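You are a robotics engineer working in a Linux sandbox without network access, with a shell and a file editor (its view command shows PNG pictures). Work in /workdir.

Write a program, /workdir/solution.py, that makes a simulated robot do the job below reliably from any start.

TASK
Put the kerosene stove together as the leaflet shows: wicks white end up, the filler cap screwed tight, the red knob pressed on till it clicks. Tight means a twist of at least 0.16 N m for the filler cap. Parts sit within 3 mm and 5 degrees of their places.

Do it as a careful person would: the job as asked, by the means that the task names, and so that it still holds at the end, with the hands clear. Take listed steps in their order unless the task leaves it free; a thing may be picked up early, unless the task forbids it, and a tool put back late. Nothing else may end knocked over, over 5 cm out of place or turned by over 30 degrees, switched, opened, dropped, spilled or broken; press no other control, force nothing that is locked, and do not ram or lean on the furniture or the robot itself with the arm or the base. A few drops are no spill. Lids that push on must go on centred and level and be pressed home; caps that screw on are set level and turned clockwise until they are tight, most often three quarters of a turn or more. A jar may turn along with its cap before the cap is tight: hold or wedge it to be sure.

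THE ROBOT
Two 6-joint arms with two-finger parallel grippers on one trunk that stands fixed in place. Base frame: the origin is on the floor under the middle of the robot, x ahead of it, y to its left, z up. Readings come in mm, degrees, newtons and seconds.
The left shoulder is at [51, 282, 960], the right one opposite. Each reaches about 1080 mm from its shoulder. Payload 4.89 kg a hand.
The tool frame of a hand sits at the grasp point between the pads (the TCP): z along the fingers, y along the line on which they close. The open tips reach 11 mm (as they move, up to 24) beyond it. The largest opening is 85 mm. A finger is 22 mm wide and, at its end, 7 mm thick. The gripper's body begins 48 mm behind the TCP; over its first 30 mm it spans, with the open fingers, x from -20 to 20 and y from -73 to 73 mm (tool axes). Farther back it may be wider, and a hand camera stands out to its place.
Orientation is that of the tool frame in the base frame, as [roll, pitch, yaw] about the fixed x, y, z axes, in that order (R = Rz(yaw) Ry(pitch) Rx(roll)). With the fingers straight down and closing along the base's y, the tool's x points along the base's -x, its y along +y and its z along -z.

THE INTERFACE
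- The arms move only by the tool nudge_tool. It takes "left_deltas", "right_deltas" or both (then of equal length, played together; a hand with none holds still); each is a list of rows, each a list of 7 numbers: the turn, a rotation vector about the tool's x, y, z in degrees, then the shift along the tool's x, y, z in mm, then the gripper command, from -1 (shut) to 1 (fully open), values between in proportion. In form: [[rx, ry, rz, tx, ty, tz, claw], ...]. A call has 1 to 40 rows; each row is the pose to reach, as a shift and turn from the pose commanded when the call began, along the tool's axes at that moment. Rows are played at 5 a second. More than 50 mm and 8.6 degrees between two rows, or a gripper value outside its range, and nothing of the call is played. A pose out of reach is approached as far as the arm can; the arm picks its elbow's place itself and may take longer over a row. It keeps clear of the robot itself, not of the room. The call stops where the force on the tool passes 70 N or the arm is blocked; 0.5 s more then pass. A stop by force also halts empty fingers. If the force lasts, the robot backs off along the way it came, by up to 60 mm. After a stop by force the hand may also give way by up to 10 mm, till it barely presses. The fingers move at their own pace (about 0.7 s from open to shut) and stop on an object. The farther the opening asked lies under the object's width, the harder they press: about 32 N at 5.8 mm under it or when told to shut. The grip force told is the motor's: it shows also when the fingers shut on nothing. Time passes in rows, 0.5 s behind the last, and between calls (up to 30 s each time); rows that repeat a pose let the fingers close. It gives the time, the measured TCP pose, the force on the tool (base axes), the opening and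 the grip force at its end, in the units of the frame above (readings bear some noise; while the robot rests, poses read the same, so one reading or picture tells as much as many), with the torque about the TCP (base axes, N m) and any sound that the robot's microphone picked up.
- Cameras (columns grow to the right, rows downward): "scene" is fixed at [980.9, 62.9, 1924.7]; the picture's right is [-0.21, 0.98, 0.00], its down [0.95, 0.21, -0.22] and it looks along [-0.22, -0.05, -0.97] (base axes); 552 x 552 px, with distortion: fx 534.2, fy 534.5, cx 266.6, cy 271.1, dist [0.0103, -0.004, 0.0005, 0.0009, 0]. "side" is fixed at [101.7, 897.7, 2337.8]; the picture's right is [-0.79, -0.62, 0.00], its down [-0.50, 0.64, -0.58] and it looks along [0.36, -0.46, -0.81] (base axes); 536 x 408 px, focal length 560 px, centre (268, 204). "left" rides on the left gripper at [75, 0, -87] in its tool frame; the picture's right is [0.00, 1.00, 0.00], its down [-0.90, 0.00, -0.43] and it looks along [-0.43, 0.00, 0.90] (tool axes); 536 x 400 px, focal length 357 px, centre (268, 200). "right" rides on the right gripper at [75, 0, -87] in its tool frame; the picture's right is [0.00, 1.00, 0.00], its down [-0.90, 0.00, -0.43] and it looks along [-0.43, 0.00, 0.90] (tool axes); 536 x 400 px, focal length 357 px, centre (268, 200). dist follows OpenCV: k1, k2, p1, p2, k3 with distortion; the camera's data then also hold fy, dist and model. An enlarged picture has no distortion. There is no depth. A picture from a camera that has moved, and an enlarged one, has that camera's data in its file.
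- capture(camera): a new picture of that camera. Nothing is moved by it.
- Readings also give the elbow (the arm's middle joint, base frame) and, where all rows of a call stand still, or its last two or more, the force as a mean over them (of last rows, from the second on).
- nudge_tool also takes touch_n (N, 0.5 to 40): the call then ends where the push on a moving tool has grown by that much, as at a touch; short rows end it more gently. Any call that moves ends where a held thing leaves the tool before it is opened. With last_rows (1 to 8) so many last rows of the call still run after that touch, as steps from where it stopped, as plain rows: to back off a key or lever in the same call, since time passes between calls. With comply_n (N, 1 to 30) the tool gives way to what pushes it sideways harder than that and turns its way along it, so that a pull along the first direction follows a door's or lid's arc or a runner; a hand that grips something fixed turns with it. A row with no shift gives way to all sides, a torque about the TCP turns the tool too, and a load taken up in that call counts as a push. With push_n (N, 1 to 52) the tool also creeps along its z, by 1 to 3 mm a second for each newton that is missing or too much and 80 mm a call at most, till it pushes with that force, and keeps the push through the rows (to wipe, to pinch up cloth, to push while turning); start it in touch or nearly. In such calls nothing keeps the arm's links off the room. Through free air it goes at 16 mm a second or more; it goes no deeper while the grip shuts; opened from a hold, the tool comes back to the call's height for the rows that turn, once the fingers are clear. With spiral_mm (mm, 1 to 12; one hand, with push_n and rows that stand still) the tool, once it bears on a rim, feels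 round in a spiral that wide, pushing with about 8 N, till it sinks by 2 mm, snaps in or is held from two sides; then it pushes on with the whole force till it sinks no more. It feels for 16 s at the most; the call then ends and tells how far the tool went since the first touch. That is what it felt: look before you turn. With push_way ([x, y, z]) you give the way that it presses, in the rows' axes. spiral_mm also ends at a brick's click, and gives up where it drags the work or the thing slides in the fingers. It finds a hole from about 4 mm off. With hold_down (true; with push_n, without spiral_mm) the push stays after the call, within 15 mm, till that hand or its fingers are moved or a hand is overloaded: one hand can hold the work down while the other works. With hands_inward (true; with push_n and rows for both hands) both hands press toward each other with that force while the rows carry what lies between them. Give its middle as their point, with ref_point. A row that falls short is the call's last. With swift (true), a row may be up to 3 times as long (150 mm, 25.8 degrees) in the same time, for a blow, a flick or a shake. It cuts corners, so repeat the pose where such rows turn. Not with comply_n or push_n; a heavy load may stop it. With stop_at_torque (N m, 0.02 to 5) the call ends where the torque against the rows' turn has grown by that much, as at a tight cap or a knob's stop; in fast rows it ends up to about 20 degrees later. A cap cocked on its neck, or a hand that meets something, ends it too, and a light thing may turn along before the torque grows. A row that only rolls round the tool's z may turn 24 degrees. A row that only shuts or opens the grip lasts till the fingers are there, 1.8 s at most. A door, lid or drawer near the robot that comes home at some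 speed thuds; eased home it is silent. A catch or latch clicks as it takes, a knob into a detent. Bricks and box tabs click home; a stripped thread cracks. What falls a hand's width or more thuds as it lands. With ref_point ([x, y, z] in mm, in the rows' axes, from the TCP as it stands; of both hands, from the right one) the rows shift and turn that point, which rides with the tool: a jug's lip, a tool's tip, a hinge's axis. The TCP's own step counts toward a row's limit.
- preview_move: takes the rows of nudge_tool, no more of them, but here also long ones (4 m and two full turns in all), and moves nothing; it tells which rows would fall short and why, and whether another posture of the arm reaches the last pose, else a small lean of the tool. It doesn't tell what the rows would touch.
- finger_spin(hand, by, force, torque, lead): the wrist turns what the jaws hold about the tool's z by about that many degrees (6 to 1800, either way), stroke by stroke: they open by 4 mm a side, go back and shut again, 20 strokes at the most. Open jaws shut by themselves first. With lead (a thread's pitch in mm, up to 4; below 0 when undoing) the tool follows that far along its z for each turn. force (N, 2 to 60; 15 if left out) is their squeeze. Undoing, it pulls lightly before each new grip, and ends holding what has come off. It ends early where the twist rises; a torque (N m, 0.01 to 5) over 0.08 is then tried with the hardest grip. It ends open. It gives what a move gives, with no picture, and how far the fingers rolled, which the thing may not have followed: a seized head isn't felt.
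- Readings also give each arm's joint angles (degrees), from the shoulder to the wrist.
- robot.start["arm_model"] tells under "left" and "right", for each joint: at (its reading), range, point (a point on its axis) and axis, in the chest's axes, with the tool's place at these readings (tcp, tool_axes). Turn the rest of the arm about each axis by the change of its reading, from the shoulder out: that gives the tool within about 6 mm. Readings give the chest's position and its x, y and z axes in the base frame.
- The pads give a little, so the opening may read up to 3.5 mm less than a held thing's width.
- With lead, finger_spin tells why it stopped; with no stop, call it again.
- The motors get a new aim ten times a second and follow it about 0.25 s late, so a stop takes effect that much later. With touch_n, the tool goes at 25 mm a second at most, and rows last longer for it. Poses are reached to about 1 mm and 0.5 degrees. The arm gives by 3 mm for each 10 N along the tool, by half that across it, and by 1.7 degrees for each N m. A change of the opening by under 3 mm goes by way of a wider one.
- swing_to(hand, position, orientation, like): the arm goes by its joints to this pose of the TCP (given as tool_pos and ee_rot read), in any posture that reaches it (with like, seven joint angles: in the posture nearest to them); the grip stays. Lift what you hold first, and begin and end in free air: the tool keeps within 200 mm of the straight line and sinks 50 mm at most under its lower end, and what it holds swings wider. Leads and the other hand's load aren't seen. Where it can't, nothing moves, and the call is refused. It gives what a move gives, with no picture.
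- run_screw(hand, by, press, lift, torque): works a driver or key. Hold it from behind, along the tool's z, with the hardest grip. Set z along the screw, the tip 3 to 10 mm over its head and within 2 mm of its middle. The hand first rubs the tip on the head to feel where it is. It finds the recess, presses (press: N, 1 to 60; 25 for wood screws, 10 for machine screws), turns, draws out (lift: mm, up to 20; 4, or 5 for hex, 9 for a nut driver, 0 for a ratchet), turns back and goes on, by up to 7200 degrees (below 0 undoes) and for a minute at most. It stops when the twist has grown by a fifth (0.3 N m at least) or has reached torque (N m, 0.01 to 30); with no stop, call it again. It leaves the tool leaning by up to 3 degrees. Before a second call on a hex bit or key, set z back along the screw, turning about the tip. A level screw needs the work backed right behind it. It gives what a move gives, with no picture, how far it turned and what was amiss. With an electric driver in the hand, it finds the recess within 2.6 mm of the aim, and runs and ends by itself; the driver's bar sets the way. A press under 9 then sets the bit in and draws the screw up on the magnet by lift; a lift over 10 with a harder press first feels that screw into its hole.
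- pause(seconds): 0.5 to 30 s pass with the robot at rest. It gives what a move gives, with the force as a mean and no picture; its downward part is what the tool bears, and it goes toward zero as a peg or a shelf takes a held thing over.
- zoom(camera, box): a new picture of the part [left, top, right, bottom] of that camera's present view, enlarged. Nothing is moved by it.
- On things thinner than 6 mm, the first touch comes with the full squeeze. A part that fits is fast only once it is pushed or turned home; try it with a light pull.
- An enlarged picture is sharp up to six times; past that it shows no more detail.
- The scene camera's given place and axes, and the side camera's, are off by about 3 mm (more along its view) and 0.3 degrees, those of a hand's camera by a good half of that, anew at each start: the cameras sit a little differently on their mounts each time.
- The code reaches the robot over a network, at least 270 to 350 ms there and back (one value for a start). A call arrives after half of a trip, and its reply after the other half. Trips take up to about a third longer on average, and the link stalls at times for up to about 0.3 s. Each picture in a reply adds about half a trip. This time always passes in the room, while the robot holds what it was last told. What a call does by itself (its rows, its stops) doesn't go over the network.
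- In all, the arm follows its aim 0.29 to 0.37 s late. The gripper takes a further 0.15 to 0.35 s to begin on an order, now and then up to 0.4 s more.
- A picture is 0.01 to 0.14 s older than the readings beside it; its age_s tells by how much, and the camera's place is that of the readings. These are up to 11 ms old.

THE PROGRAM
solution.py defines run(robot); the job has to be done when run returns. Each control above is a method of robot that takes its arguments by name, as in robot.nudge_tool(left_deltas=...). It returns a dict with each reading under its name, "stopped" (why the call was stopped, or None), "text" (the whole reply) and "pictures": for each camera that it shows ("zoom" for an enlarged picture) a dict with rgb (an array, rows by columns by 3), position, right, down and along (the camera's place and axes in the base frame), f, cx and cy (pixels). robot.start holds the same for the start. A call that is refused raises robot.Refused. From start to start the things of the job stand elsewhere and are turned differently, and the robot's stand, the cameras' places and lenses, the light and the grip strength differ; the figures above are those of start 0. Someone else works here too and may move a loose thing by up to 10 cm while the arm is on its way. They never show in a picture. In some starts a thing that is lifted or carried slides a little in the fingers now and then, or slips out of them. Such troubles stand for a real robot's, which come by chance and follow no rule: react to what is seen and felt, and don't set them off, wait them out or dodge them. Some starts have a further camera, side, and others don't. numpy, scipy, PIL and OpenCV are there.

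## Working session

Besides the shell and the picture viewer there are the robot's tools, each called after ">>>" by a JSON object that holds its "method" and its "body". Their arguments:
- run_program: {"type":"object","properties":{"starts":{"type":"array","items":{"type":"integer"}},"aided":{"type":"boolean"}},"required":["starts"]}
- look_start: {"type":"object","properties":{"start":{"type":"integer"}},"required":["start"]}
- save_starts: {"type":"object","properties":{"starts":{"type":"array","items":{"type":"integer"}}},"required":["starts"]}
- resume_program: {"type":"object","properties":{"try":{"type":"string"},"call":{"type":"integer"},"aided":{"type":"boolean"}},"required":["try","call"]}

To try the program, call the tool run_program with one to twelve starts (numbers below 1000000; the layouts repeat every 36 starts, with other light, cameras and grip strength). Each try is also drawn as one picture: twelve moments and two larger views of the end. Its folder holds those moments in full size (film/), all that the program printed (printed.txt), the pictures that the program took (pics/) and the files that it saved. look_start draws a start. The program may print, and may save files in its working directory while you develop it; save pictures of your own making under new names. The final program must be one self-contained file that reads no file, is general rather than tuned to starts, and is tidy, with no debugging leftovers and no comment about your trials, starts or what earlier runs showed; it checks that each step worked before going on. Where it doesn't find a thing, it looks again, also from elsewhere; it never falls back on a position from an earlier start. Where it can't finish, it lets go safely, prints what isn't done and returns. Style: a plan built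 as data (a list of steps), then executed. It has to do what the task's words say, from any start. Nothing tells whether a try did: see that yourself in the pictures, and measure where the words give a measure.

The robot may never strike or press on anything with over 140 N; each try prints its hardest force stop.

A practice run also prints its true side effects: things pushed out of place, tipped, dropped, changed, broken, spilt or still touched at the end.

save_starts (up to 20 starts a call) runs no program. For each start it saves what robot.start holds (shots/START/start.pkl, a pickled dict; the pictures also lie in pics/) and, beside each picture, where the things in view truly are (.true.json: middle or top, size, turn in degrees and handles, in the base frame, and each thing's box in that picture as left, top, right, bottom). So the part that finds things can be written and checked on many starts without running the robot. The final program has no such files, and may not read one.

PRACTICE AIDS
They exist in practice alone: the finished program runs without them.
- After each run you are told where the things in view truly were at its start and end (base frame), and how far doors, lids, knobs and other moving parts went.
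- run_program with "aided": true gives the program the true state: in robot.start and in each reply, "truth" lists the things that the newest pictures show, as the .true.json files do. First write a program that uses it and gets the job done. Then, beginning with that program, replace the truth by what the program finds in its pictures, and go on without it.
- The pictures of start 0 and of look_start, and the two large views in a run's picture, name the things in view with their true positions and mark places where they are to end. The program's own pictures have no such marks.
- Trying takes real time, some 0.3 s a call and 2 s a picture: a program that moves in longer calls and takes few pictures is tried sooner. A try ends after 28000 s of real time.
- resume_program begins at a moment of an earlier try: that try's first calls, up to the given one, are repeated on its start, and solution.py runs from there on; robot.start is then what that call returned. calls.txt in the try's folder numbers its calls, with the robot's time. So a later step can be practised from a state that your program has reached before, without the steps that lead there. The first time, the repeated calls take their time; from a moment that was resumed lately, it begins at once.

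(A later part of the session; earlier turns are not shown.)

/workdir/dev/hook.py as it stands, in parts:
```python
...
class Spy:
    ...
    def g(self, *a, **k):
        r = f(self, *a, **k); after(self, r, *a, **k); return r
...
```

```bash
cd /workdir; cat > dev/lt.sh <<'EOF'
#!/bin/bash
# lt.sh RUN_START from to   (e.g. 18_2)
r=${1%_*}; s=${1#*_}
sed -n "/$2/,/$3/p" /workdir/runs/$(printf %03d $r)_start$s/log.txt | sed -E "s/\{'touch_n': ([0-9.]+)\}/T\1/; s/ +/ /g; s/\[ /[/g" | uniq | cut -c1-${4:-220}
EOF
sed -i "s#d = glob.glob.*#d = '/workdir/runs/%03d_start%s' % (int(run.split('_')[0]), run.split('_')[1])#" dev/lv.py
sed -i "s#^def load(run).*#def load(run): return pickle.load(open('/workdir/runs/%03d_start%s/log.pkl' % (int(run.split('_')[0]), run.split('_')[1]), 'rb'))#" dev/lib.py
dev/lt.sh 18_2 "== bring" "== calib" | grep -v "see " | head -40; dev/lt.sh 18_2 "== set the inner" "no way" | head -40; dev/lt.sh 18_4 "== lay" "END" 330| grep -v survey
```

```text
== bring the tank within reach (27s real, call 3)
 4r t22 n18 [806.2 -33.3 1017.1] F[-0.3 0.2 0.2] g85.2 
 6r t36 n9 [843.7 8.8 944.2] F[0.8 -0.9 -0.6] g85.2 
 8r t40 n9 [828.1 -22.2 917. ] F[-0.3 -0.1 -0.3] g85.2 
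 10r t44 n9 [860. -34.4 942.1] F[0.7 0.7 -0.1] g85.2 
 12r t48 n9 [733.2 -237.9 1093. ] F[-0.9 0.2 0.2] g85.2 
 CAL right [-0.3 -0.3 -0.8] [-1.9 1.7 -1.3] [-0.02, -0.12, 0.3] [871.3 -8.8 740.0 lean 0.0 yaw -178.2] scene [-2.8 8.5 0. ]
 14l t56 n21 [867.8 -6. 919.2] F[0.2 0.4 -0.3] g70.6 
 16l t59 n7 [869.6 -8.4 892.2] F[-0.3 -0.2 0.3] g70.6 T4 
 18l t62 n8 [870.2 -8.1 863.9] F[0.2 -0.2 0.5] g70.6 T4 
 19l t65 n2 [869.9 -8.1 873.2] F[-1.5 -0.1 15.8] g0.1 
 20l t67 n1 [870.5 -8.1 872.6] F[0.5 -0.2 1. ] g70.5 
bring the tank within reach: the fingers did not close on the tank
 21l t69 n2 [870.8 -8.3 920.3] F[0.1 0.7 -0.1] g70.5 
 22l t74 n21 [399.5 331.7 1039.2] F[0.2 -0.5 0.2] g70.5 
 23r t77 n13 [400.1 -328.6 1040.5] F[0. 0.2 -0.5] g85.2 
 survey tank 0.90 [872.2 -13.9 740.0 lean 0.0 yaw -177.0]
 survey heat shield 0.84 [980.3 -253.0 740.0 lean 0.0 yaw 0.0]
 survey pan support 0.83 [976.1 288.6 740.0 lean 0.0 yaw 6.0]
 survey wick block 0.96 [761.7 -247.6 740.0 lean 0.0 yaw 87.0]
 survey post block 0.79 [724.2 322.9 740.0 lean 0.0 yaw 90.0]
 survey red knob 0.99 [710.3 -389.4 740.0 lean 0.0 yaw 0.0]
 survey filler cap 0.99 [778.3 155.4 740.0 lean 0.0 yaw 0.0]
 survey flame spreader 0.95 [851.7 -266.7 740.0 lean 0.0 yaw 0.0]
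 survey outer chimney 0.86 [1068.9 -462.7 740.0 lean 0.0 yaw 0.0]
 survey inner chimney 0.76 [871.6 -468.6 740.0 lean 0.0 yaw 0.0]
 25r t87 n20 [868.9 -16.7 891.8] F[-0.7 0.5 0.1] g70.4 
 27r t91 n8 [868.4 -8.4 863.6] F[0.1 0. -0.4] g70.4 T4 
 28r t93 n2 [867.8 -8. 873. ] F[-3.9 0. 15.3] g0.0 
 29r t96 n1 [867.8 -8.2 872.6] F[0. 0. -0.7] g70.0 
bring the tank within reach: the fingers did not close on the tank
 30r t97 n1 [867.7 -9.2 879.6] F[0.5 -0.5 0.4] g70.0 
 31r t102 n20 [400.7 -328.3 1038.5] F[0. -0.3 0.5] g70.0 
 survey tank 0.90 [872.2 -13.9 740.0 lean 0.0 yaw -177.0]
 survey heat shield 0.84 [980.2 -253.1 740.0 lean 0.0 yaw 0.0]
 survey pan support 0.84 [975.7 288.3 740.0 lean 0.0 yaw 9.0]
 survey wick block 0.95 [761.8 -247.7 740.0 lean 0.0 yaw 87.0]
 survey post block 0.78 [724.0 322.2 740.0 lean 0.0 yaw 90.0]
 survey red knob 0.99 [710.3 -389.4 740.0 lean 0.0 yaw 0.0]
 survey filler cap 1.00 [778.3 154.9 740.0 lean 0.0 yaw 0.0]
== set the inner chimney on (630s real, call 268)
 269r t700 n17 [871.9 -469.7 898.2] F[0.6 -0.3 -0.4] g75.5 
 see inner chimney [90] 0.88/112 [869.5 -466.5 740.0 lean 0.0 yaw 0.0]
 see outer chimney [90] 0.90/49 [1067.2 -460.7 740.0 lean 0.0 yaw 0.0]
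 271r t703 n9 [868.6 -466.3 857.4] F[0. 0.2 0. ] g75.5 T4 
 see inner chimney [91] 0.91/112 [869.3 -466.8 740.0 lean 0.0 yaw 0.0]
 see outer chimney [91] 0.97/37 [1067.2 -460.9 740.0 lean 0.0 yaw 0.0]
 273r t707 n10 [868.6 -467.2 815.1] F[0. -0.3 0.4] g75.5 T4 
 274r t709 n2 [868.6 -467.2 815.4] F[0.4 -0.3 -0.2] g56.3 
 GRASP inner chimney right head -10 tilt 0 gap 56.3 hold [-0.7 0. 75.1]
 275r t711 n6 [868.4 -466.9 846.9] F[-0.2 1. -0.3] g56.3 
 276r t713 n4 [866.7 -466.8 956.2] F[0.1 0.1 -0.4] g56.3 
 277r t716 n17 [848.3 -249.9 956. ] F[-0.4 1.1 0.3] g0.2 heard: thud | stopped in row 10 (right hand): the held thing left the tool; the commanded pose is now the measured one
set the inner chimney on: the inner chimney slipped out of the fingers
 278l t719 n12 [398.5 328.4 1041.5] F[-0.2 0.3 -0.8] g85.0 
 279r t724 n17 [398.7 -332. 1041. ] F[-0.3 -0.3 -1.4] g0.2 
 survey tank 0.90 [825.2 -18.2 740.0 lean 0.0 yaw -177.0]
 survey heat shield 0.85 [980.3 -252.8 740.0 lean 0.0 yaw 0.0]
 survey pan support 0.82 [975.7 288.9 740.0 lean 0.0 yaw 6.0]
 survey wick block 0.92 [762.0 -247.0 740.0 lean 0.0 yaw 87.0]
 survey post block 0.77 [724.3 322.8 740.0 lean 0.0 yaw 90.0]
 survey flame spreader 0.93 [852.0 -265.7 740.0 lean 0.0 yaw 0.0]
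 survey outer chimney 0.87 [1068.9 -462.8 740.0 lean 0.0 yaw 0.0]
 survey inner chimney 0.70 [1127.7 678.1 740.0 lean 0.0 yaw 0.0]
set the inner chimney on: there is no way to grip the inner chimney
== lay the pan support on (858s real, call 408)
 409l t1009 n12 [822.2 344.3 998.4] F[-0.8 -0.5 0.7] g23.6 
 see pan support [143] 0.88/175 [880.3 376.7 740.0 lean 0.0 yaw 24.8]
 411l t1019 n40 [824. 349. 807.1] F[-0.6 0.8 -0.3] g23.6 T4 
 see pan support [144] 0.77/87 [880.0 376.0 740.0 lean 0.0 yaw 24.8]
 413l t1022 n10 [821.5 348. 768.2] F[-0.9 0.8 -0.3] g23.6 T4 
 414l t1024 n2 [821.6 348.1 768.3] F[-0.3 0.5 0.7] g5.9 
 GRASP pan support left head 25 tilt 0 gap 5.9 hold [-64.9 0. 28.1]
 415l t1027 n6 [822.2 347.7 800.7] F[-0.6 0.5 -4.6] g5.9 
 416l t1029 n7 [821.6 349.8 1004.1] F[0.9 0.2 -3.6] g5.9 
 417l t1033 n14 [810.1 80. 1007.2] F[-3.8 12.7 3. ] g6.8 
 see tank [145] 0.66/121 [846.8 19.1 740.0 lean 0.0 yaw -155.2]
 419l t1035 n4 [811.3 81.6 1008.1] F[-0.7 5.3 -2.8] g5.8 T4 TOUCH@3
lay the pan support on: the left hand was stopped on its way: stopped in row 3 (left hand): the force on the tool changed by as much as was asked; the commanded pose now lies on the row's line, as far along as the tool got
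 420l t1040 n18 [394.4 322.7 1042.9] F[0.2 0.6 -3.8] g5.8 
lay the pan support on: the left hand was stopped on its way: out of reach
 421r t1043 n12 [399.8 -329.6 1039.2] F[0. -0.2 0.2] g84.9 
 423l t1050 n19 [780.4 -19.6 1008.8] F[-21. -1. 6.1] g10.0 
lay the pan support on: the left hand was stopped on its way: out of reach
 424l t1055 n19 [416.3 341.2 1030.7] F[0. 0.1 -3.8] g5.9 
lay the pan support on: the left hand was stopped on its way: out of reach
 426l t1062 n19 [776. -6.9 1008. ] F[-0.4 0. -0.2] g0.0 heard: thud | stopped in row 19 (left hand): the held thing left the tool; the commanded pose is now the measured one
lay the pan support on: the pan support slipped out of the fingers
 427l t1067 n18 [400.6 331.2 1041.4] F[-0.3 -0.5 -0.9] g0.0 heard: thud, thud
Not done: lay the pan support on; take the hands away
END 920s real
```

View /workdir/runs/018_start4/film.png

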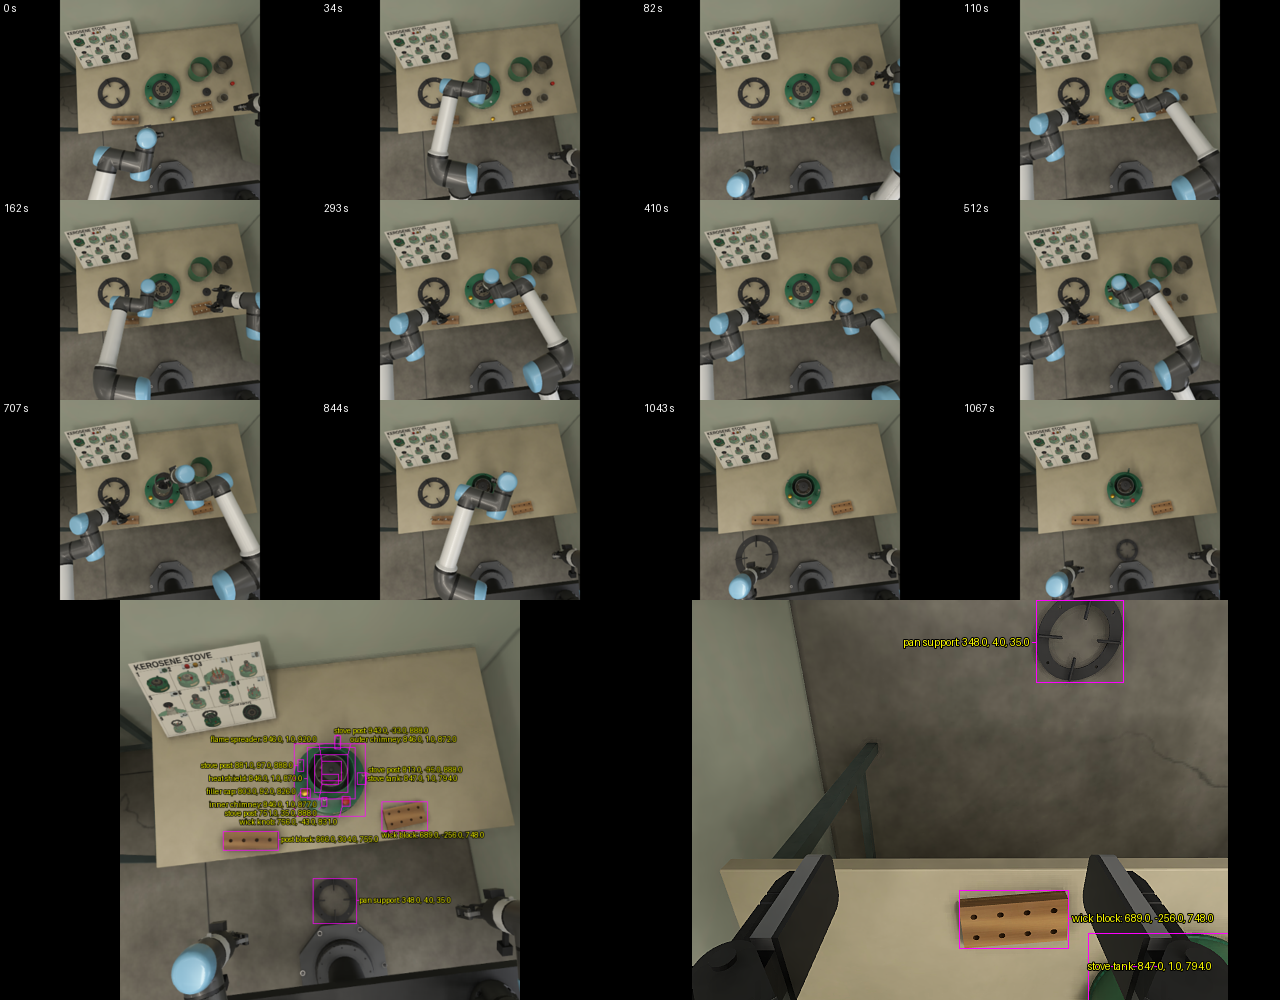

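```bash
cd /workdir && wc -l src/*.py && cat src/p1_parts.py
```

```text
  345 src/p1_parts.py
  250 src/p2_sight.py
  259 src/p3_arm.py
  589 src/p4_job.py
 1443 total
"""Puts the kerosene stove together in the order of its leaflet.

The fixed camera shows roughly where the parts are. The hand cameras, calibrated on the stove
itself, measure each part before it is gripped, in the hand, and again on its seat.
Lengths are in mm, angles in degrees, forces in N.
"""
from dataclasses import dataclass, field
from functools import lru_cache
from typing import Callable

import cv2
import numpy as np
from scipy.ndimage import map_coordinates
from scipy.optimize import least_squares
from scipy.spatial.distance import cdist
from scipy.spatial.transform import Rotation

UP = np.array([0.0, 0.0, 1.0])
TABLE = 740.0       # height of the table top


class Trouble(Exception):
    """A step did not go as planned; it may be tried again."""


# ------------------------------------------------------------------------------------ geometry

def rotation(vector):
    return Rotation.from_rotvec(vector, degrees=True).as_matrix()


def rotation_vector(matrix):
    return Rotation.from_matrix(matrix).as_rotvec(degrees=True)


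def polar(radius, angle, z=0.0):
    angle = np.radians(angle)
    return np.stack(np.broadcast_arrays(radius * np.cos(angle), radius * np.sin(angle), z), -1)


def bearing(vector):
    return float(np.degrees(np.arctan2(vector[1], vector[0])))


def wrap(angle):
    return (angle + 180.0) % 360.0 - 180.0


def flat(vector):
    """Length of a vector as seen from above."""
    return np.hypot(vector[..., 0], vector[..., 1])


def unit(vector):
    return vector / np.maximum(np.linalg.norm(vector, axis=-1, keepdims=True), 1e-9)


@dataclass(frozen=True)
class Pose:
    p: np.ndarray
    R: np.ndarray = field(default_factory=lambda: np.eye(3))

    def __call__(self, points):
        return self.p + np.asarray(points, float) @ self.R.T

    def __matmul__(self, other):
        return Pose(self(other.p), self.R @ other.R)

    def inverse(self):
        return Pose(-self.p @ self.R, self.R.T)

    def shifted(self, by):
        return Pose(self.p + by, self.R)

    def towards(self, other, share):
        swing = rotation(share * rotation_vector(self.R.T @ other.R))
        return Pose(self.p + share * (other.p - self.p), self.R @ swing)

    @property
    def yaw(self):
        return bearing(self.R[:, 0])

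    @property
    def lean(self):
        return float(np.degrees(np.arccos(np.clip(self.R[2, 2], -1, 1))))


def standing(place, yaw=0.0):
    return Pose(np.array(place, float), rotation(yaw * UP))


# ------------------------------------------------------------------------------ the parts' shapes
# Each part has its own frame: the origin in the middle of its foot, z along its axis.

ORIGIN = np.zeros(3)
SPINDLE = polar(101.0, 0.0)
NECK = polar(101.0, -90.0)
SOCKETS = polar(102.0, 45.0 + 90.0 * np.arange(4))
WICK_HOLES = polar(39.0, 22.5 + 45.0 * np.arange(8))
WICK_STORE = [np.array([x, y, 5.0]) for y in (-19, 19) for x in (-54, -18, 18, 54)]
POST_STORE = [np.array([x, 0.0, 5.0]) for x in (-69, -23, 23, 69)]


@dataclass(frozen=True)
class Solid:
    """An upright prism: all that lies between two radii from the line a-b."""
    outer: float
    bottom: float
    top: float
    inner: float = 0.0
    a: np.ndarray = field(default_factory=ORIGIN.copy)
    b: np.ndarray = None

    def ends(self):
        return np.array([self.a, self.a if self.b is None else self.b])

    def points(self):
        rims = [polar(self.outer, np.arange(0, 360, 15.0), z) for z in (self.bottom, self.top)]
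        return np.vstack([rim + end for rim in rims for end in self.ends()])

    def beside(self, points, pose, hollow=True):
        """How far points lie to the side of it, as seen from above."""
        a, b = pose(self.ends() + [[0, 0, self.bottom], [0, 0, self.top]])[:, :2]
        share = np.clip((points[..., :2] - a) @ (b - a) / max((b - a) @ (b - a), 1e-6), 0, 1)
        radius = flat(points[..., :2] - a - share[..., None] * (b - a))
        if hollow and self.inner and pose.lean < 10:
            return np.maximum(radius - self.outer, self.inner - radius)
        return radius - self.outer

    def summit(self, pose):
        return pose(self.points())[:, 2].max()

    def covers(self, eye, points, margin):
        """Which points it hides from the eye, if it is wider by the margin (all in its frame)."""
        rays = points - eye + 1e-6
        levels = np.array([[self.bottom + 1.0], [self.top - 1.0]])
        enter, leave = np.sort(np.clip((levels - eye[2]) / rays[:, 2], 0, 1), 0)[..., None]
        a, b = self.ends()
        centres = np.linspace(a, b, int(flat(b - a) / self.outer) + 1)[:, None]
        first, span = (eye + enter * rays - centres)[..., :2], ((leave - enter) * rays)[:, :2]
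        share = np.clip(-(first * span).sum(-1) / np.maximum((span * span).sum(-1), 1e-9), 0, 1)
        nearest, farthest = flat(first + share[..., None] * span), np.maximum(flat(first), flat(first + span))
        crosses = (nearest < self.outer + margin) & (farthest > self.inner - margin)
        return crosses.any(0) & (leave > enter)[:, 0]


def arc(eye, radius, z, side, span, centre=ORIGIN):
    """Part of a level circle, on the side near to the eye (1) or far from it (-1)."""
    count = int(np.clip(np.radians(span) * radius / 1.2, 8, 36))
    return centre + polar(radius, bearing(side * (eye - centre)) + np.linspace(-span, span, count), z)


def circle(radius, z, centre=ORIGIN):
    return centre + polar(radius, np.linspace(0, 360, int(np.clip(3 * radius, 14, 64)), False), z)


def line(a, b, count=12):
    return np.linspace(a, b, count)


def flanks(eye, radius, bottom, top, centre=ORIGIN, count=12):
    """The two straight edges that an upright cylinder shows to the eye."""
    spread = np.degrees(np.arccos(min(radius / max(flat(eye - centre), 1e-6), 1.0)))
    feet = centre + polar(radius, bearing(eye - centre) + np.array([-spread, spread]))
    return [line(foot + bottom * UP, foot + top * UP, count) for foot in feet]


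def tank_outline(eye):
    curves = [circle(4.29, 100.3, hole) for hole in WICK_HOLES]
    for socket in SOCKETS:
        curves += [circle(6.16, 105.0, socket), arc(eye, 10.0, 104.6, -1, 80, socket),
                   arc(eye, 10.2, 75.7, 1, 60, socket), *flanks(eye, 10.2, 79, 101, socket, 6)]
    return curves + [circle(49.25, 100.3), arc(eye, 71.5, 83.0, -1, 80), arc(eye, 71.5, 75.0, 1, 70),
                     arc(eye, 124.4, 73.7, -1, 80), arc(eye, 124.1, 0.0, 1, 60),
                     arc(eye, 24.1, 106.2, -1, 80), arc(eye, 11.9, 75.5, 1, 80, NECK),
                     arc(eye, 7.7, 75.0, 1, 70, SPINDLE)]


def knob_outline(eye):
    return [arc(eye, 13.0, 17.3, -1, 80), arc(eye, 12.5, 17.3, 1, 60), arc(eye, 13.1, 0.0, 1, 65),
            *flanks(eye, 13.3, 3, 12, count=6)]


def cap_outline(eye):
    return [arc(eye, 14.0, 14.5, -1, 80), arc(eye, 13.3, 14.0, 1, 60), arc(eye, 14.1, 0.0, 1, 65),
            *flanks(eye, 14.1, 3, 11, count=6)]


def wick_outline(eye):
    return [arc(eye, 3.15, 42.1, -1, 65), arc(eye, 3.9, 30.4, 1, 60), arc(eye, 3.4, 0.0, 1, 55),
            *flanks(eye, 3.9, 3, 28), *flanks(eye, 3.8, 32, 38, count=5)]


def post_outline(eye):
    point = [line(low[0], high[0], 4) for low, high in zip(flanks(eye, 3.6, 140, 141), flanks(eye, 1.2, 145, 146))]
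    return [arc(eye, 5.8, 135.3, 1, 70), arc(eye, 5.2, 0.0, 1, 55), *point,
            *flanks(eye, 5.95, 3, 132, count=24)]


def spreader_outline(eye):
    return [arc(eye, 30.7, 11.8, -1, 85), arc(eye, 30.7, 7.8, 1, 80), arc(eye, 6.8, 11.8, 1, 65),
            arc(eye, 6.9, 26.1, -1, 65), *flanks(eye, 6.8, 14, 24, count=5)]


def tube_outline(radius, height):
    def outline(eye):
        return [arc(eye, radius + 0.4, height - 0.8, -1, 85), arc(eye, radius - 2.7, height + 0.2, 1, 80),
                arc(eye, radius - 0.3, 0.0, 1, 60), *flanks(eye, radius, 6, height - 8)]
    return outline


def ring_outline(eye):
    curves = [arc(eye, 118.0, 5.0, -1, 85), arc(eye, 118.0, 0.0, 1, 85), arc(eye, 84.2, 5.0, 1, 85),
              arc(eye, 84.2, 0.0, -1, 85)]
    for hole, angle in zip(SOCKETS, range(0, 360, 90)):
        along, across = polar(1.0, angle), polar(2.75, angle + 90)
        across = across * np.sign(across @ eye)
        curves += [arc(eye, 4.5, 5.0, 1, 80, hole),
                   line(60 * along - across + 21.1 * UP, 78 * along - across + 21.1 * UP, 6),
                   line(60 * along + across + 6.0 * UP, 78 * along + across + 6.0 * UP, 6)]
    return curves


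def block_outline(length, width, height):
    def outline(eye):
        corners = np.array([[1, 1], [-1, 1], [-1, -1], [1, -1], [1, 1]]) * [length / 2, width / 2]
        curves = []
        for a, b in zip(corners, corners[1:]):
            z = 0.0 if (eye[:2] - a) @ (a + b) > 0 else height
            curves.append(line([*(0.9 * a + 0.1 * b), z], [*(0.1 * a + 0.9 * b), z], 16))
        return curves
    return outline


# Tints are weights on the logarithms of red, green and blue; a part stands out from the table by 1.
GREEN, RED, BRASS = np.array([-4, 4, 0]), np.array([1.6, -1.6, 0]), np.array([0, 1.8, -1.8])
WOOD, DARK, SLATE = np.array([3, 0, -3]), np.full(3, -0.7), np.array([0, -6, 6])


def probes(tint, radius, z, beside, heights, count=20):
    """Points on a circle that bear the tint, each with points beside it that show the table."""
    return [(tint, polar(radius, angle, z), [polar(beside, angle, height) for height in heights])
            for angle in np.linspace(0, 360, count, False) + 9]


def tube_probes(tint, radius, height):
    return (probes(tint, radius, height / 2, radius + 5, (0, height), 28)
            + probes(tint, radius, height / 2, radius - 6, (0, height), 10))


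def block_probes(length, width, height):
    edge = [(u, v) for u in np.linspace(-1, 1, 6) for v in (-1, 1)]
    edge += [(u, v) for u in (-1, 1) for v in (-0.6, 0, 0.6)]
    return [(WOOD, np.array([u * (length / 2 - 4), v * (width / 2 - 4), height]),
             [np.array([u * (length / 2 + 5), v * (width / 2 + 5), z]) for z in (0, height)])
            for u, v in edge]


@dataclass(frozen=True)
class Grip:
    """How a part is held."""
    tips: float             # height of the finger tips over its foot
    width: float            # opening while it is held
    approach: float         # opening on the way to it
    release: float          # opening that lets it go
    tilts: tuple            # leans of the tool that may be used
    floor: float = -np.inf  # height over its foot that the corners of the tips must clear
    offset: tuple = (0, 0)  # place of the pinch, along the tool's heading and to its left


@dataclass(frozen=True, eq=False)
class Kind:
    name: str
    solids: list
    outline: Callable
    probes: list = ()
    symmetry: float = 0.0   # turn after which it looks the same; 0 for round things
    grip: Grip = None

    @property
    def radius(self):
        return max(solid.outer + flat(solid.ends()).max() for solid in self.solids)

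    @property
    def height(self):
        return max(solid.top for solid in self.solids)

    def points(self):
        return np.vstack([solid.points() for solid in self.solids])


ANY_TILT = (0, 8, 15, 22, 29, 36, 43, 50)
STEEP_TILTS = (22, 29, 36, 43, 50, 55, 60)
TANK = Kind('tank',
            [Solid(124, 0, 75), Solid(71, 73, 84), Solid(49.5, 82, 100), Solid(24.5, 98, 108),
             Solid(4, 73, 94, a=SPINDLE), Solid(10, 73, 90, a=NECK),
             *(Solid(10, 73, 105, a=socket) for socket in SOCKETS)],
            tank_outline,
            probes(GREEN, 115, 75, 130, (0, 75)) + probes(GREEN, 80, 75, 64, (85,))
            + [(BRASS, NECK + polar(4, a, 89), [NECK + polar(19, a, 76)]) for a in range(0, 360, 45)],
            360, Grip(101, 48.1, 70, 66, ANY_TILT[:4], floor=100))
KNOB = Kind('red knob', [Solid(13.4, 0, 18)], knob_outline, probes(RED, 8, 15, 19, (0, 18), 12),
            0, Grip(5, 26.9, 45, 42, ANY_TILT[:5], floor=0.5))
CAP = Kind('filler cap', [Solid(14.4, 0, 15)], cap_outline, probes(BRASS, 9, 13, 20, (0, 16), 12),
           0, Grip(4, 28.6, 47, 44, (0,), floor=0.5))
WICK = Kind('wick', [Solid(4, 0, 42)], wick_outline, grip=Grip(28, 8.0, 22, 17, ANY_TILT[:6]))
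POST = Kind('post', [Solid(6, 0, 146)], post_outline, grip=Grip(119, 11.4, 28, 24, ANY_TILT[:6]))
INNER = Kind('inner chimney', [Solid(28, 0, 75, 25)], tube_outline(28, 75),
             tube_probes(DARK, 26.5, 75), 0, Grip(55, 55.2, 75, 70, ANY_TILT[:7]))
SPREADER = Kind('flame spreader', [Solid(31, 0, 11), Solid(6.5, 11, 27)], spreader_outline,
                probes(DARK, 26, 11, 36, (11,), 14) + probes(SLATE, 18, 11, 38, (11,), 14),
                0, Grip(14, 13.2, 32, 28, ANY_TILT[:5], floor=11.5))
OUTER = Kind('outer chimney', [Solid(53, 0, 95, 50)], tube_outline(53, 95),
             tube_probes(DARK, 51.5, 95), 0, Grip(78, 4.1, 16, 10, ANY_TILT[:5], offset=(0, 51.5)))
SHIELD = Kind('heat shield', [Solid(75.5, 0, 110, 72.5)], tube_outline(75.5, 110),
              tube_probes(GREEN, 74, 110), 0, Grip(91, 3.6, 16, 11, ANY_TILT[:5], offset=(0, 74)))
RING = Kind('pan support',
            [Solid(118, 0, 4.7, 84),
             *(Solid(2.5, 4.7, 21.5, a=polar(54, a), b=polar(116, a)) for a in range(0, 360, 90))],
            ring_outline,
            probes(DARK, 113, 5, 123, (0,)) + probes(SLATE, 92, 5, 76, (0,))
            + [(DARK, polar(r, a, 14), [polar(r, a + 14, 0), polar(r, a - 14, 0)])
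               for a in range(0, 360, 90) for r in (60, 68, 76)],
            90, Grip(5, 6.0, 24, 20, ANY_TILT[:4], floor=0.5, offset=(-64, 0)))
WICK_BLOCK = Kind('wick block', [Solid(40, 0, 17, a=polar(-46, 0), b=polar(46, 0))],
                  block_outline(145, 75, 17), block_probes(145, 75, 17), 180)
POST_BLOCK = Kind('post block', [Solid(32, 0, 30, a=polar(-74, 0), b=polar(74, 0))],
                  block_outline(190, 60, 30), block_probes(190, 60, 30), 180)


@dataclass(eq=False)
class Thing:
    kind: Kind
    pose: Pose = None       # None while it is not known where it is
    on: 'Thing' = None      # what it stands in or is fitted to, if not the table
    seat: 'Seat' = None     # the seat that it was picked for

    def room(self, points):
        """How far points lie from its footprint."""
        return self.kind.solids[0].beside(points, self.pose, hollow=False)

    def covers(self, eye, points, margin):
        inward = self.pose.inverse()
        eye, points = inward(eye), inward(points)
        return np.any([solid.covers(eye, points, margin) for solid in self.kind.solids], 0)
```

```bash
cd /workdir && cat src/p2_sight.py
```

```text
# ------------------------------------------------------------------------------------- pictures

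class View:
    """One picture and the camera that took it."""

    def __init__(self, picture, arm=None):
        self.rgb, self.arm = picture['rgb'], arm
        u, _, vt = np.linalg.svd(np.array([picture['right'], picture['down'], picture['along']]).T)
        self.told = Pose(np.array(picture['position'], float), u @ vt)
        self.focal = np.array([picture['f'], picture.get('fy', picture['f'])])
        self.centre = np.array([picture['cx'], picture['cy']]) - 0.5
        self.distortion = picture.get('dist')
        self.size = np.array(self.rgb.shape[1::-1])
        self.hidden = np.zeros(self.rgb.shape[:2], np.uint8)
        self.tones = cv2.GaussianBlur(np.sqrt(self.rgb.astype(np.float32) + 4) * 16, (0, 0), 0.7)
        self.fields = {}

    @property
    def camera(self):
        return self.told.shifted(-self.arm.bias) @ self.arm.mount_error if self.arm else self.told

    def project(self, points, camera=None):
        camera = camera or self.camera
        local = (points - camera.p) @ camera.R
        xy = local[..., :2] / np.maximum(local[..., 2:], 1.0)
        if self.distortion is not None:
            k1, k2, p1, p2, k3 = self.distortion
            x, y = np.moveaxis(np.clip(xy, -1.5, 1.5), -1, 0)
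            r2 = x * x + y * y
            gain = 1 + r2 * (k1 + r2 * (k2 + r2 * k3))
            xy = np.stack([x * gain + 2 * p1 * x * y + p2 * (r2 + 2 * x * x),
                           y * gain + p1 * (r2 + 2 * y * y) + 2 * p2 * x * y], -1)
        return self.centre + self.focal * xy

    def scale(self, point):
        """Pixels to the mm at that point."""
        return self.focal[0] / np.linalg.norm(point - self.told.p)

    def at(self, image, pixels):
        spot = np.clip(np.round(pixels).astype(int), 0, self.size - 1)
        return image[spot[..., 1], spot[..., 0]]

    def shows(self, pixels):
        return np.all((pixels > 3) & (pixels < self.size - 4), -1) & (self.at(self.hidden, pixels) == 0)

    def hide(self, bodies):
        """Marks what these convex bodies cover."""
        for corners in bodies:
            if self.camera.inverse()(corners)[:, 2].min() > 20:
                hull = cv2.convexHull(self.project(corners).astype(np.int32))
                cv2.fillConvexPoly(self.hidden, hull, 1)
                cv2.polylines(self.hidden, [hull], True, 1, 5)

    def edge_field(self, blur):
        """For each pixel a complex number: twice the angle of its edge, near 1 in size if clear."""
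        blur = max(round(2 * blur) / 2, 0.5)
        if blur not in self.fields:
            tones = cv2.GaussianBlur(self.tones, (0, 0), blur)
            gx, gy = (cv2.Sobel(tones, cv2.CV_32F, *order, scale=0.125) for order in ((1, 0), (0, 1)))
            edges = ((gx + 1j * gy) ** 2).sum(-1) / ((gx ** 2 + gy ** 2).sum(-1) + 16 / (1 + blur ** 2))
            edges[[0, -1]] = edges[:, [0, -1]] = 0
            self.fields[blur] = edges
        return np.where(self.hidden, 0, self.fields[blur])

    def nearest_edges(self, pixels, normals, reach):
        """Offsets along the normals to the clearest edges within reach, and which were found."""
        steps = np.arange(-reach - 1, reach + 1.01, 0.25)
        rays = pixels[:, None] + steps[:, None] * normals[:, None]
        tones = np.stack([map_coordinates(self.tones[..., channel], [rays[..., 1], rays[..., 0]],
                                          order=1, mode='nearest') for channel in range(3)], -1)
        slope, steps = np.linalg.norm(tones[:, 4:] - tones[:, :-4], axis=-1), steps[2:-2]
        peak = (slope[:, 1:-1] >= slope[:, :-2]) & (slope[:, 1:-1] > slope[:, 2:])
        merit = peak * slope[:, 1:-1] * np.exp(-(steps[1:-1] / reach) ** 2)
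        best, rows = merit.argmax(1) + 1, np.arange(len(pixels))
        before, top, after = (slope[rows, best + k] for k in (-1, 0, 1))
        offsets = steps[best] + 0.125 * (before - after) / np.minimum(before - 2 * top + after, -1e-6)
        return offsets, (merit.max(1) > 0) & (top > 2.5)


def moved(pose, motion, pivot):
    """The pose after a shift (first three) and a turn about the pivot (last three)."""
    turn = rotation(motion[3:])
    return Pose(pivot + turn @ (pose.p - pivot) + motion[:3], turn @ pose.R)


def lattice(**ranges):
    """All motions on a grid, from (reach, step) for any of x, y, z, rx, ry, rz."""
    axes = [np.arange(-reach, reach + step / 2, step)
            for reach, step in (ranges.get(name, (0, 1)) for name in ('x', 'y', 'z', 'rx', 'ry', 'rz'))]
    return np.stack(np.meshgrid(*axes, indexing='ij'), -1).reshape(-1, 6)


class Match:
    """Lays the outline of a part over pictures of it, in which other things may cover it."""

    def __init__(self, kind, views, others=()):
        self.kind, self.views, self.others = kind, views, others

    def traces(self, pose):
        """For each view: the outline's visible points, their pixels and their normals there."""
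        for view in self.views:
            eye = view.camera.p
            curves = self.kind.outline(pose.inverse()(eye))
            points = np.vstack(curves)
            ahead = points + 0.1 * unit(np.vstack([np.gradient(curve, axis=0) for curve in curves]))
            pixels = view.project(pose(points))
            normals = unit(view.project(pose(ahead)) - pixels)[:, ::-1] * [1, -1]
            seen = view.shows(pixels) & ~Thing(self.kind, pose).covers(eye, pose(points), -1.0)
            for other in self.others:
                seen &= ~other.covers(eye, pose(points), 0.8)
            if seen.sum() > 5:
                yield view, points[seen], pixels[seen], normals[seen]

    def scores(self, pose, motions, pivot, tolerance):
        """For each motion, how well the moved outline lies on edges (up to 1)."""
        turns, total, count = rotation(motions[:, 3:]), np.zeros(len(motions)), 0
        for view, points, _, normals in self.traces(pose):
            places = (pose(points) - pivot) @ turns.transpose(0, 2, 1) + (pivot + motions[:, None, :3])
            edges = view.at(view.edge_field(tolerance * view.scale(pose.p)), view.project(places))
            total += (edges @ (normals @ [1, -1j]) ** 2).real
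            count += len(points)
        return total / max(count, 20)

    def search(self, poses, motions, pivot, tolerance):
        """The best that the motions make of any of the poses."""
        scores = np.array([self.scores(pose, motions, pivot, tolerance) for pose in poses])
        start, motion = np.unravel_index(scores.argmax(), scores.shape)
        return moved(poses[start], motions[motion], pivot)

    def extent(self, pose):
        """How many points of the outline are in sight."""
        return sum(len(points) for _, points, _, _ in self.traces(pose))

    def sightings(self, pose, reach):
        """The edges found within so many mm of the outline."""
        found = []
        for view, points, pixels, normals in self.traces(pose):
            offsets, good = view.nearest_edges(pixels, normals, max(1.5, reach * view.scale(pose.p)))
            found.append((view, points[good], (pixels + offsets[:, None] * normals)[good], normals[good]))
        return found

    @staticmethod
    def misses(pose, sightings):
        return np.concatenate([np.zeros(0)] + [((view.project(pose(points)) - pixels) * normals).sum(1)
                                               for view, points, pixels, normals in sightings])

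    def refine(self, pose, freedom, pivot, reaches=(2.0, 1.0, 0.6)):
        """Fits the pose; freedom tells how far it may be off in each of the six motions."""
        basis = np.diag(np.array(freedom, float))
        basis = basis[basis.any(1)]
        amounts = np.zeros(len(basis))
        for reach in reaches:
            sightings = self.sightings(moved(pose, amounts @ basis, pivot), reach)
            amounts = least_squares(
                lambda x: np.append(self.misses(moved(pose, x @ basis, pivot), sightings), 0.7 * x),
                amounts, loss='cauchy', f_scale=max(reach, 0.5), max_nfev=15).x
        return moved(pose, amounts @ basis, pivot)

    def support(self, pose):
        """The share of the visible outline that lies on an edge of the right direction."""
        hits = []
        for view, _, pixels, normals in self.traces(pose):
            slack = max(0.8, 0.35 * view.scale(pose.p))
            offsets, good = view.nearest_edges(pixels, normals, 2 * slack)
            edges = view.at(view.edge_field(0.8), pixels + offsets[:, None] * normals)
            aligned = (edges * (normals @ [1, -1j]) ** 2).real > 0.6 * np.abs(edges)
            hits += list(good & aligned & (np.abs(offsets) < slack))
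        return sum(hits) / max(len(hits), 20)


class Survey:
    """The table as a picture shows it from above, for finding things by their tints."""
    STEP, BORDER = 2.0, 70

    def __init__(self, view):
        self.view, self.layers = view, {}
        self.logs = np.log(view.rgb.astype(np.float32) + 6)
        self.xs, self.ys = np.arange(420, 1330, self.STEP), np.arange(-860, 800, self.STEP)
        self.grid = np.stack(np.meshgrid(self.xs, self.ys, TABLE, indexing='ij'), -1)[:, :, 0]
        top = self.rectified(0)
        middle = (np.abs(self.grid[..., 0] - 870) < 200) & (np.abs(self.grid[..., 1]) < 480)
        self.colour = np.nanmedian(top[middle], 0)
        self.edge = max(self.near_edge(top[:, np.abs(self.ys - y) < 200]) for y in (-200, 200))

    def rectified(self, z):
        pixels = self.view.project(self.grid + z * UP).astype(np.float32)
        return cv2.remap(self.logs, pixels[..., 0], pixels[..., 1], cv2.INTER_LINEAR,
                         borderValue=(np.nan,) * 3)

    def near_edge(self, strip):
        """Where the dark floor gives way to the table."""
        rise = np.nan_to_num(strip[4:, :, 1] - strip[:-4, :, 1])
        return self.xs[2:-2][np.median(rise, 1)[self.xs[2:-2] < 800].argmax()]

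    def layer(self, tint, z):
        """How strong the tint is at that height, and how much the colour there is the table's."""
        if (tuple(tint), z) not in self.layers:
            logs = np.nan_to_num(self.rectified(z) - self.colour)
            cast = np.hypot(0.6 * (logs[..., 0] - logs[..., 1]), logs[..., 1] - logs[..., 2])
            bare = np.clip(1.7 - cast / 0.1, 0.4, 1) if tint is not GREEN else np.ones_like(cast)
            self.layers[tuple(tint), z] = logs @ tint.astype(np.float32), bare
        return self.layers[tuple(tint), z]

    def tint_scores(self, kind, yaw, cells):
        """How well the probes of a kind stand out from the table, for each of the cells."""
        def shifted(image, offset):
            steps = np.round(turn @ offset / self.STEP).astype(int)
            return image[tuple(slice(c.start + k, c.stop + k, c.step) for c, k in zip(cells, steps))]

        total, turn = 0, rotation(yaw * UP)
        for tint, point, beside in kind.probes:
            own, best = shifted(self.layer(tint, point[2])[0], point), -0.5
            for spot in beside:
                other, bare = (shifted(image, spot) for image in self.layer(tint, spot[2]))
                best = np.maximum(best, np.minimum(own - other, 1) * bare)
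            total = total + best
        return total / len(kind.probes)

    def candidates(self, kind, others, count):
        """The best places for such a thing on the table, clear of the others, with their scores."""
        whole = [slice(self.BORDER, len(axis) - self.BORDER, 2) for axis in (self.xs, self.ys)]
        places = self.grid[tuple(whole)]
        yaws = np.linspace(0, kind.symmetry, 18 if kind.symmetry == 180 else 1, False)
        score = np.max([self.tint_scores(kind, yaw, whole) for yaw in yaws], 0)
        score[places[..., 0] < self.edge] = -1
        for other in others:
            score[other.room(places) < 0.7 * kind.solids[0].outer] = -1
        for _ in range(count):
            cell = np.unravel_index(score.argmax(), score.shape)
            score[flat(places - places[cell]) < 40] = -1
            near = [slice(c.start + 2 * k - 2, c.start + 2 * k + 3) for c, k in zip(whole, cell)]
            yaws = np.arange(0, kind.symmetry or 1, 3.0)
            fine = np.array([self.tint_scores(kind, yaw, near) for yaw in yaws])
            weights = np.exp((fine - fine.max()) / 0.02)
            place = np.average(self.grid[tuple(near)].reshape(-1, 3), 0, weights.sum(0).ravel())
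            yield float(fine.max()), standing(place, yaws[weights.sum((1, 2)).argmax()])

    def find(self, kind, others):
        """The best place and its score. Tubes have little colour, so their outlines count too."""
        if kind not in (INNER, OUTER, SHIELD):
            return next(self.candidates(kind, others, 1))
        match, found = Match(kind, [self.view]), []
        for score, pose in self.candidates(kind, others, 30 if kind is INNER else 8):
            pose = match.search([pose], lattice(x=(32, 2), y=(32, 2)), pose.p, 1.5)
            if all(other.room(pose.p) > 0.7 * kind.radius for other in others):
                found.append((min(score + 0.3, match.scores(pose, lattice(), pose.p, 1.5)[0]), pose))
        score, pose = max(found, key=lambda entry: entry[0], default=(0.0, None))
        return score, pose and match.refine(pose, (3, 3, 0, 0, 0, 0), pose.p, (3, 2))
```

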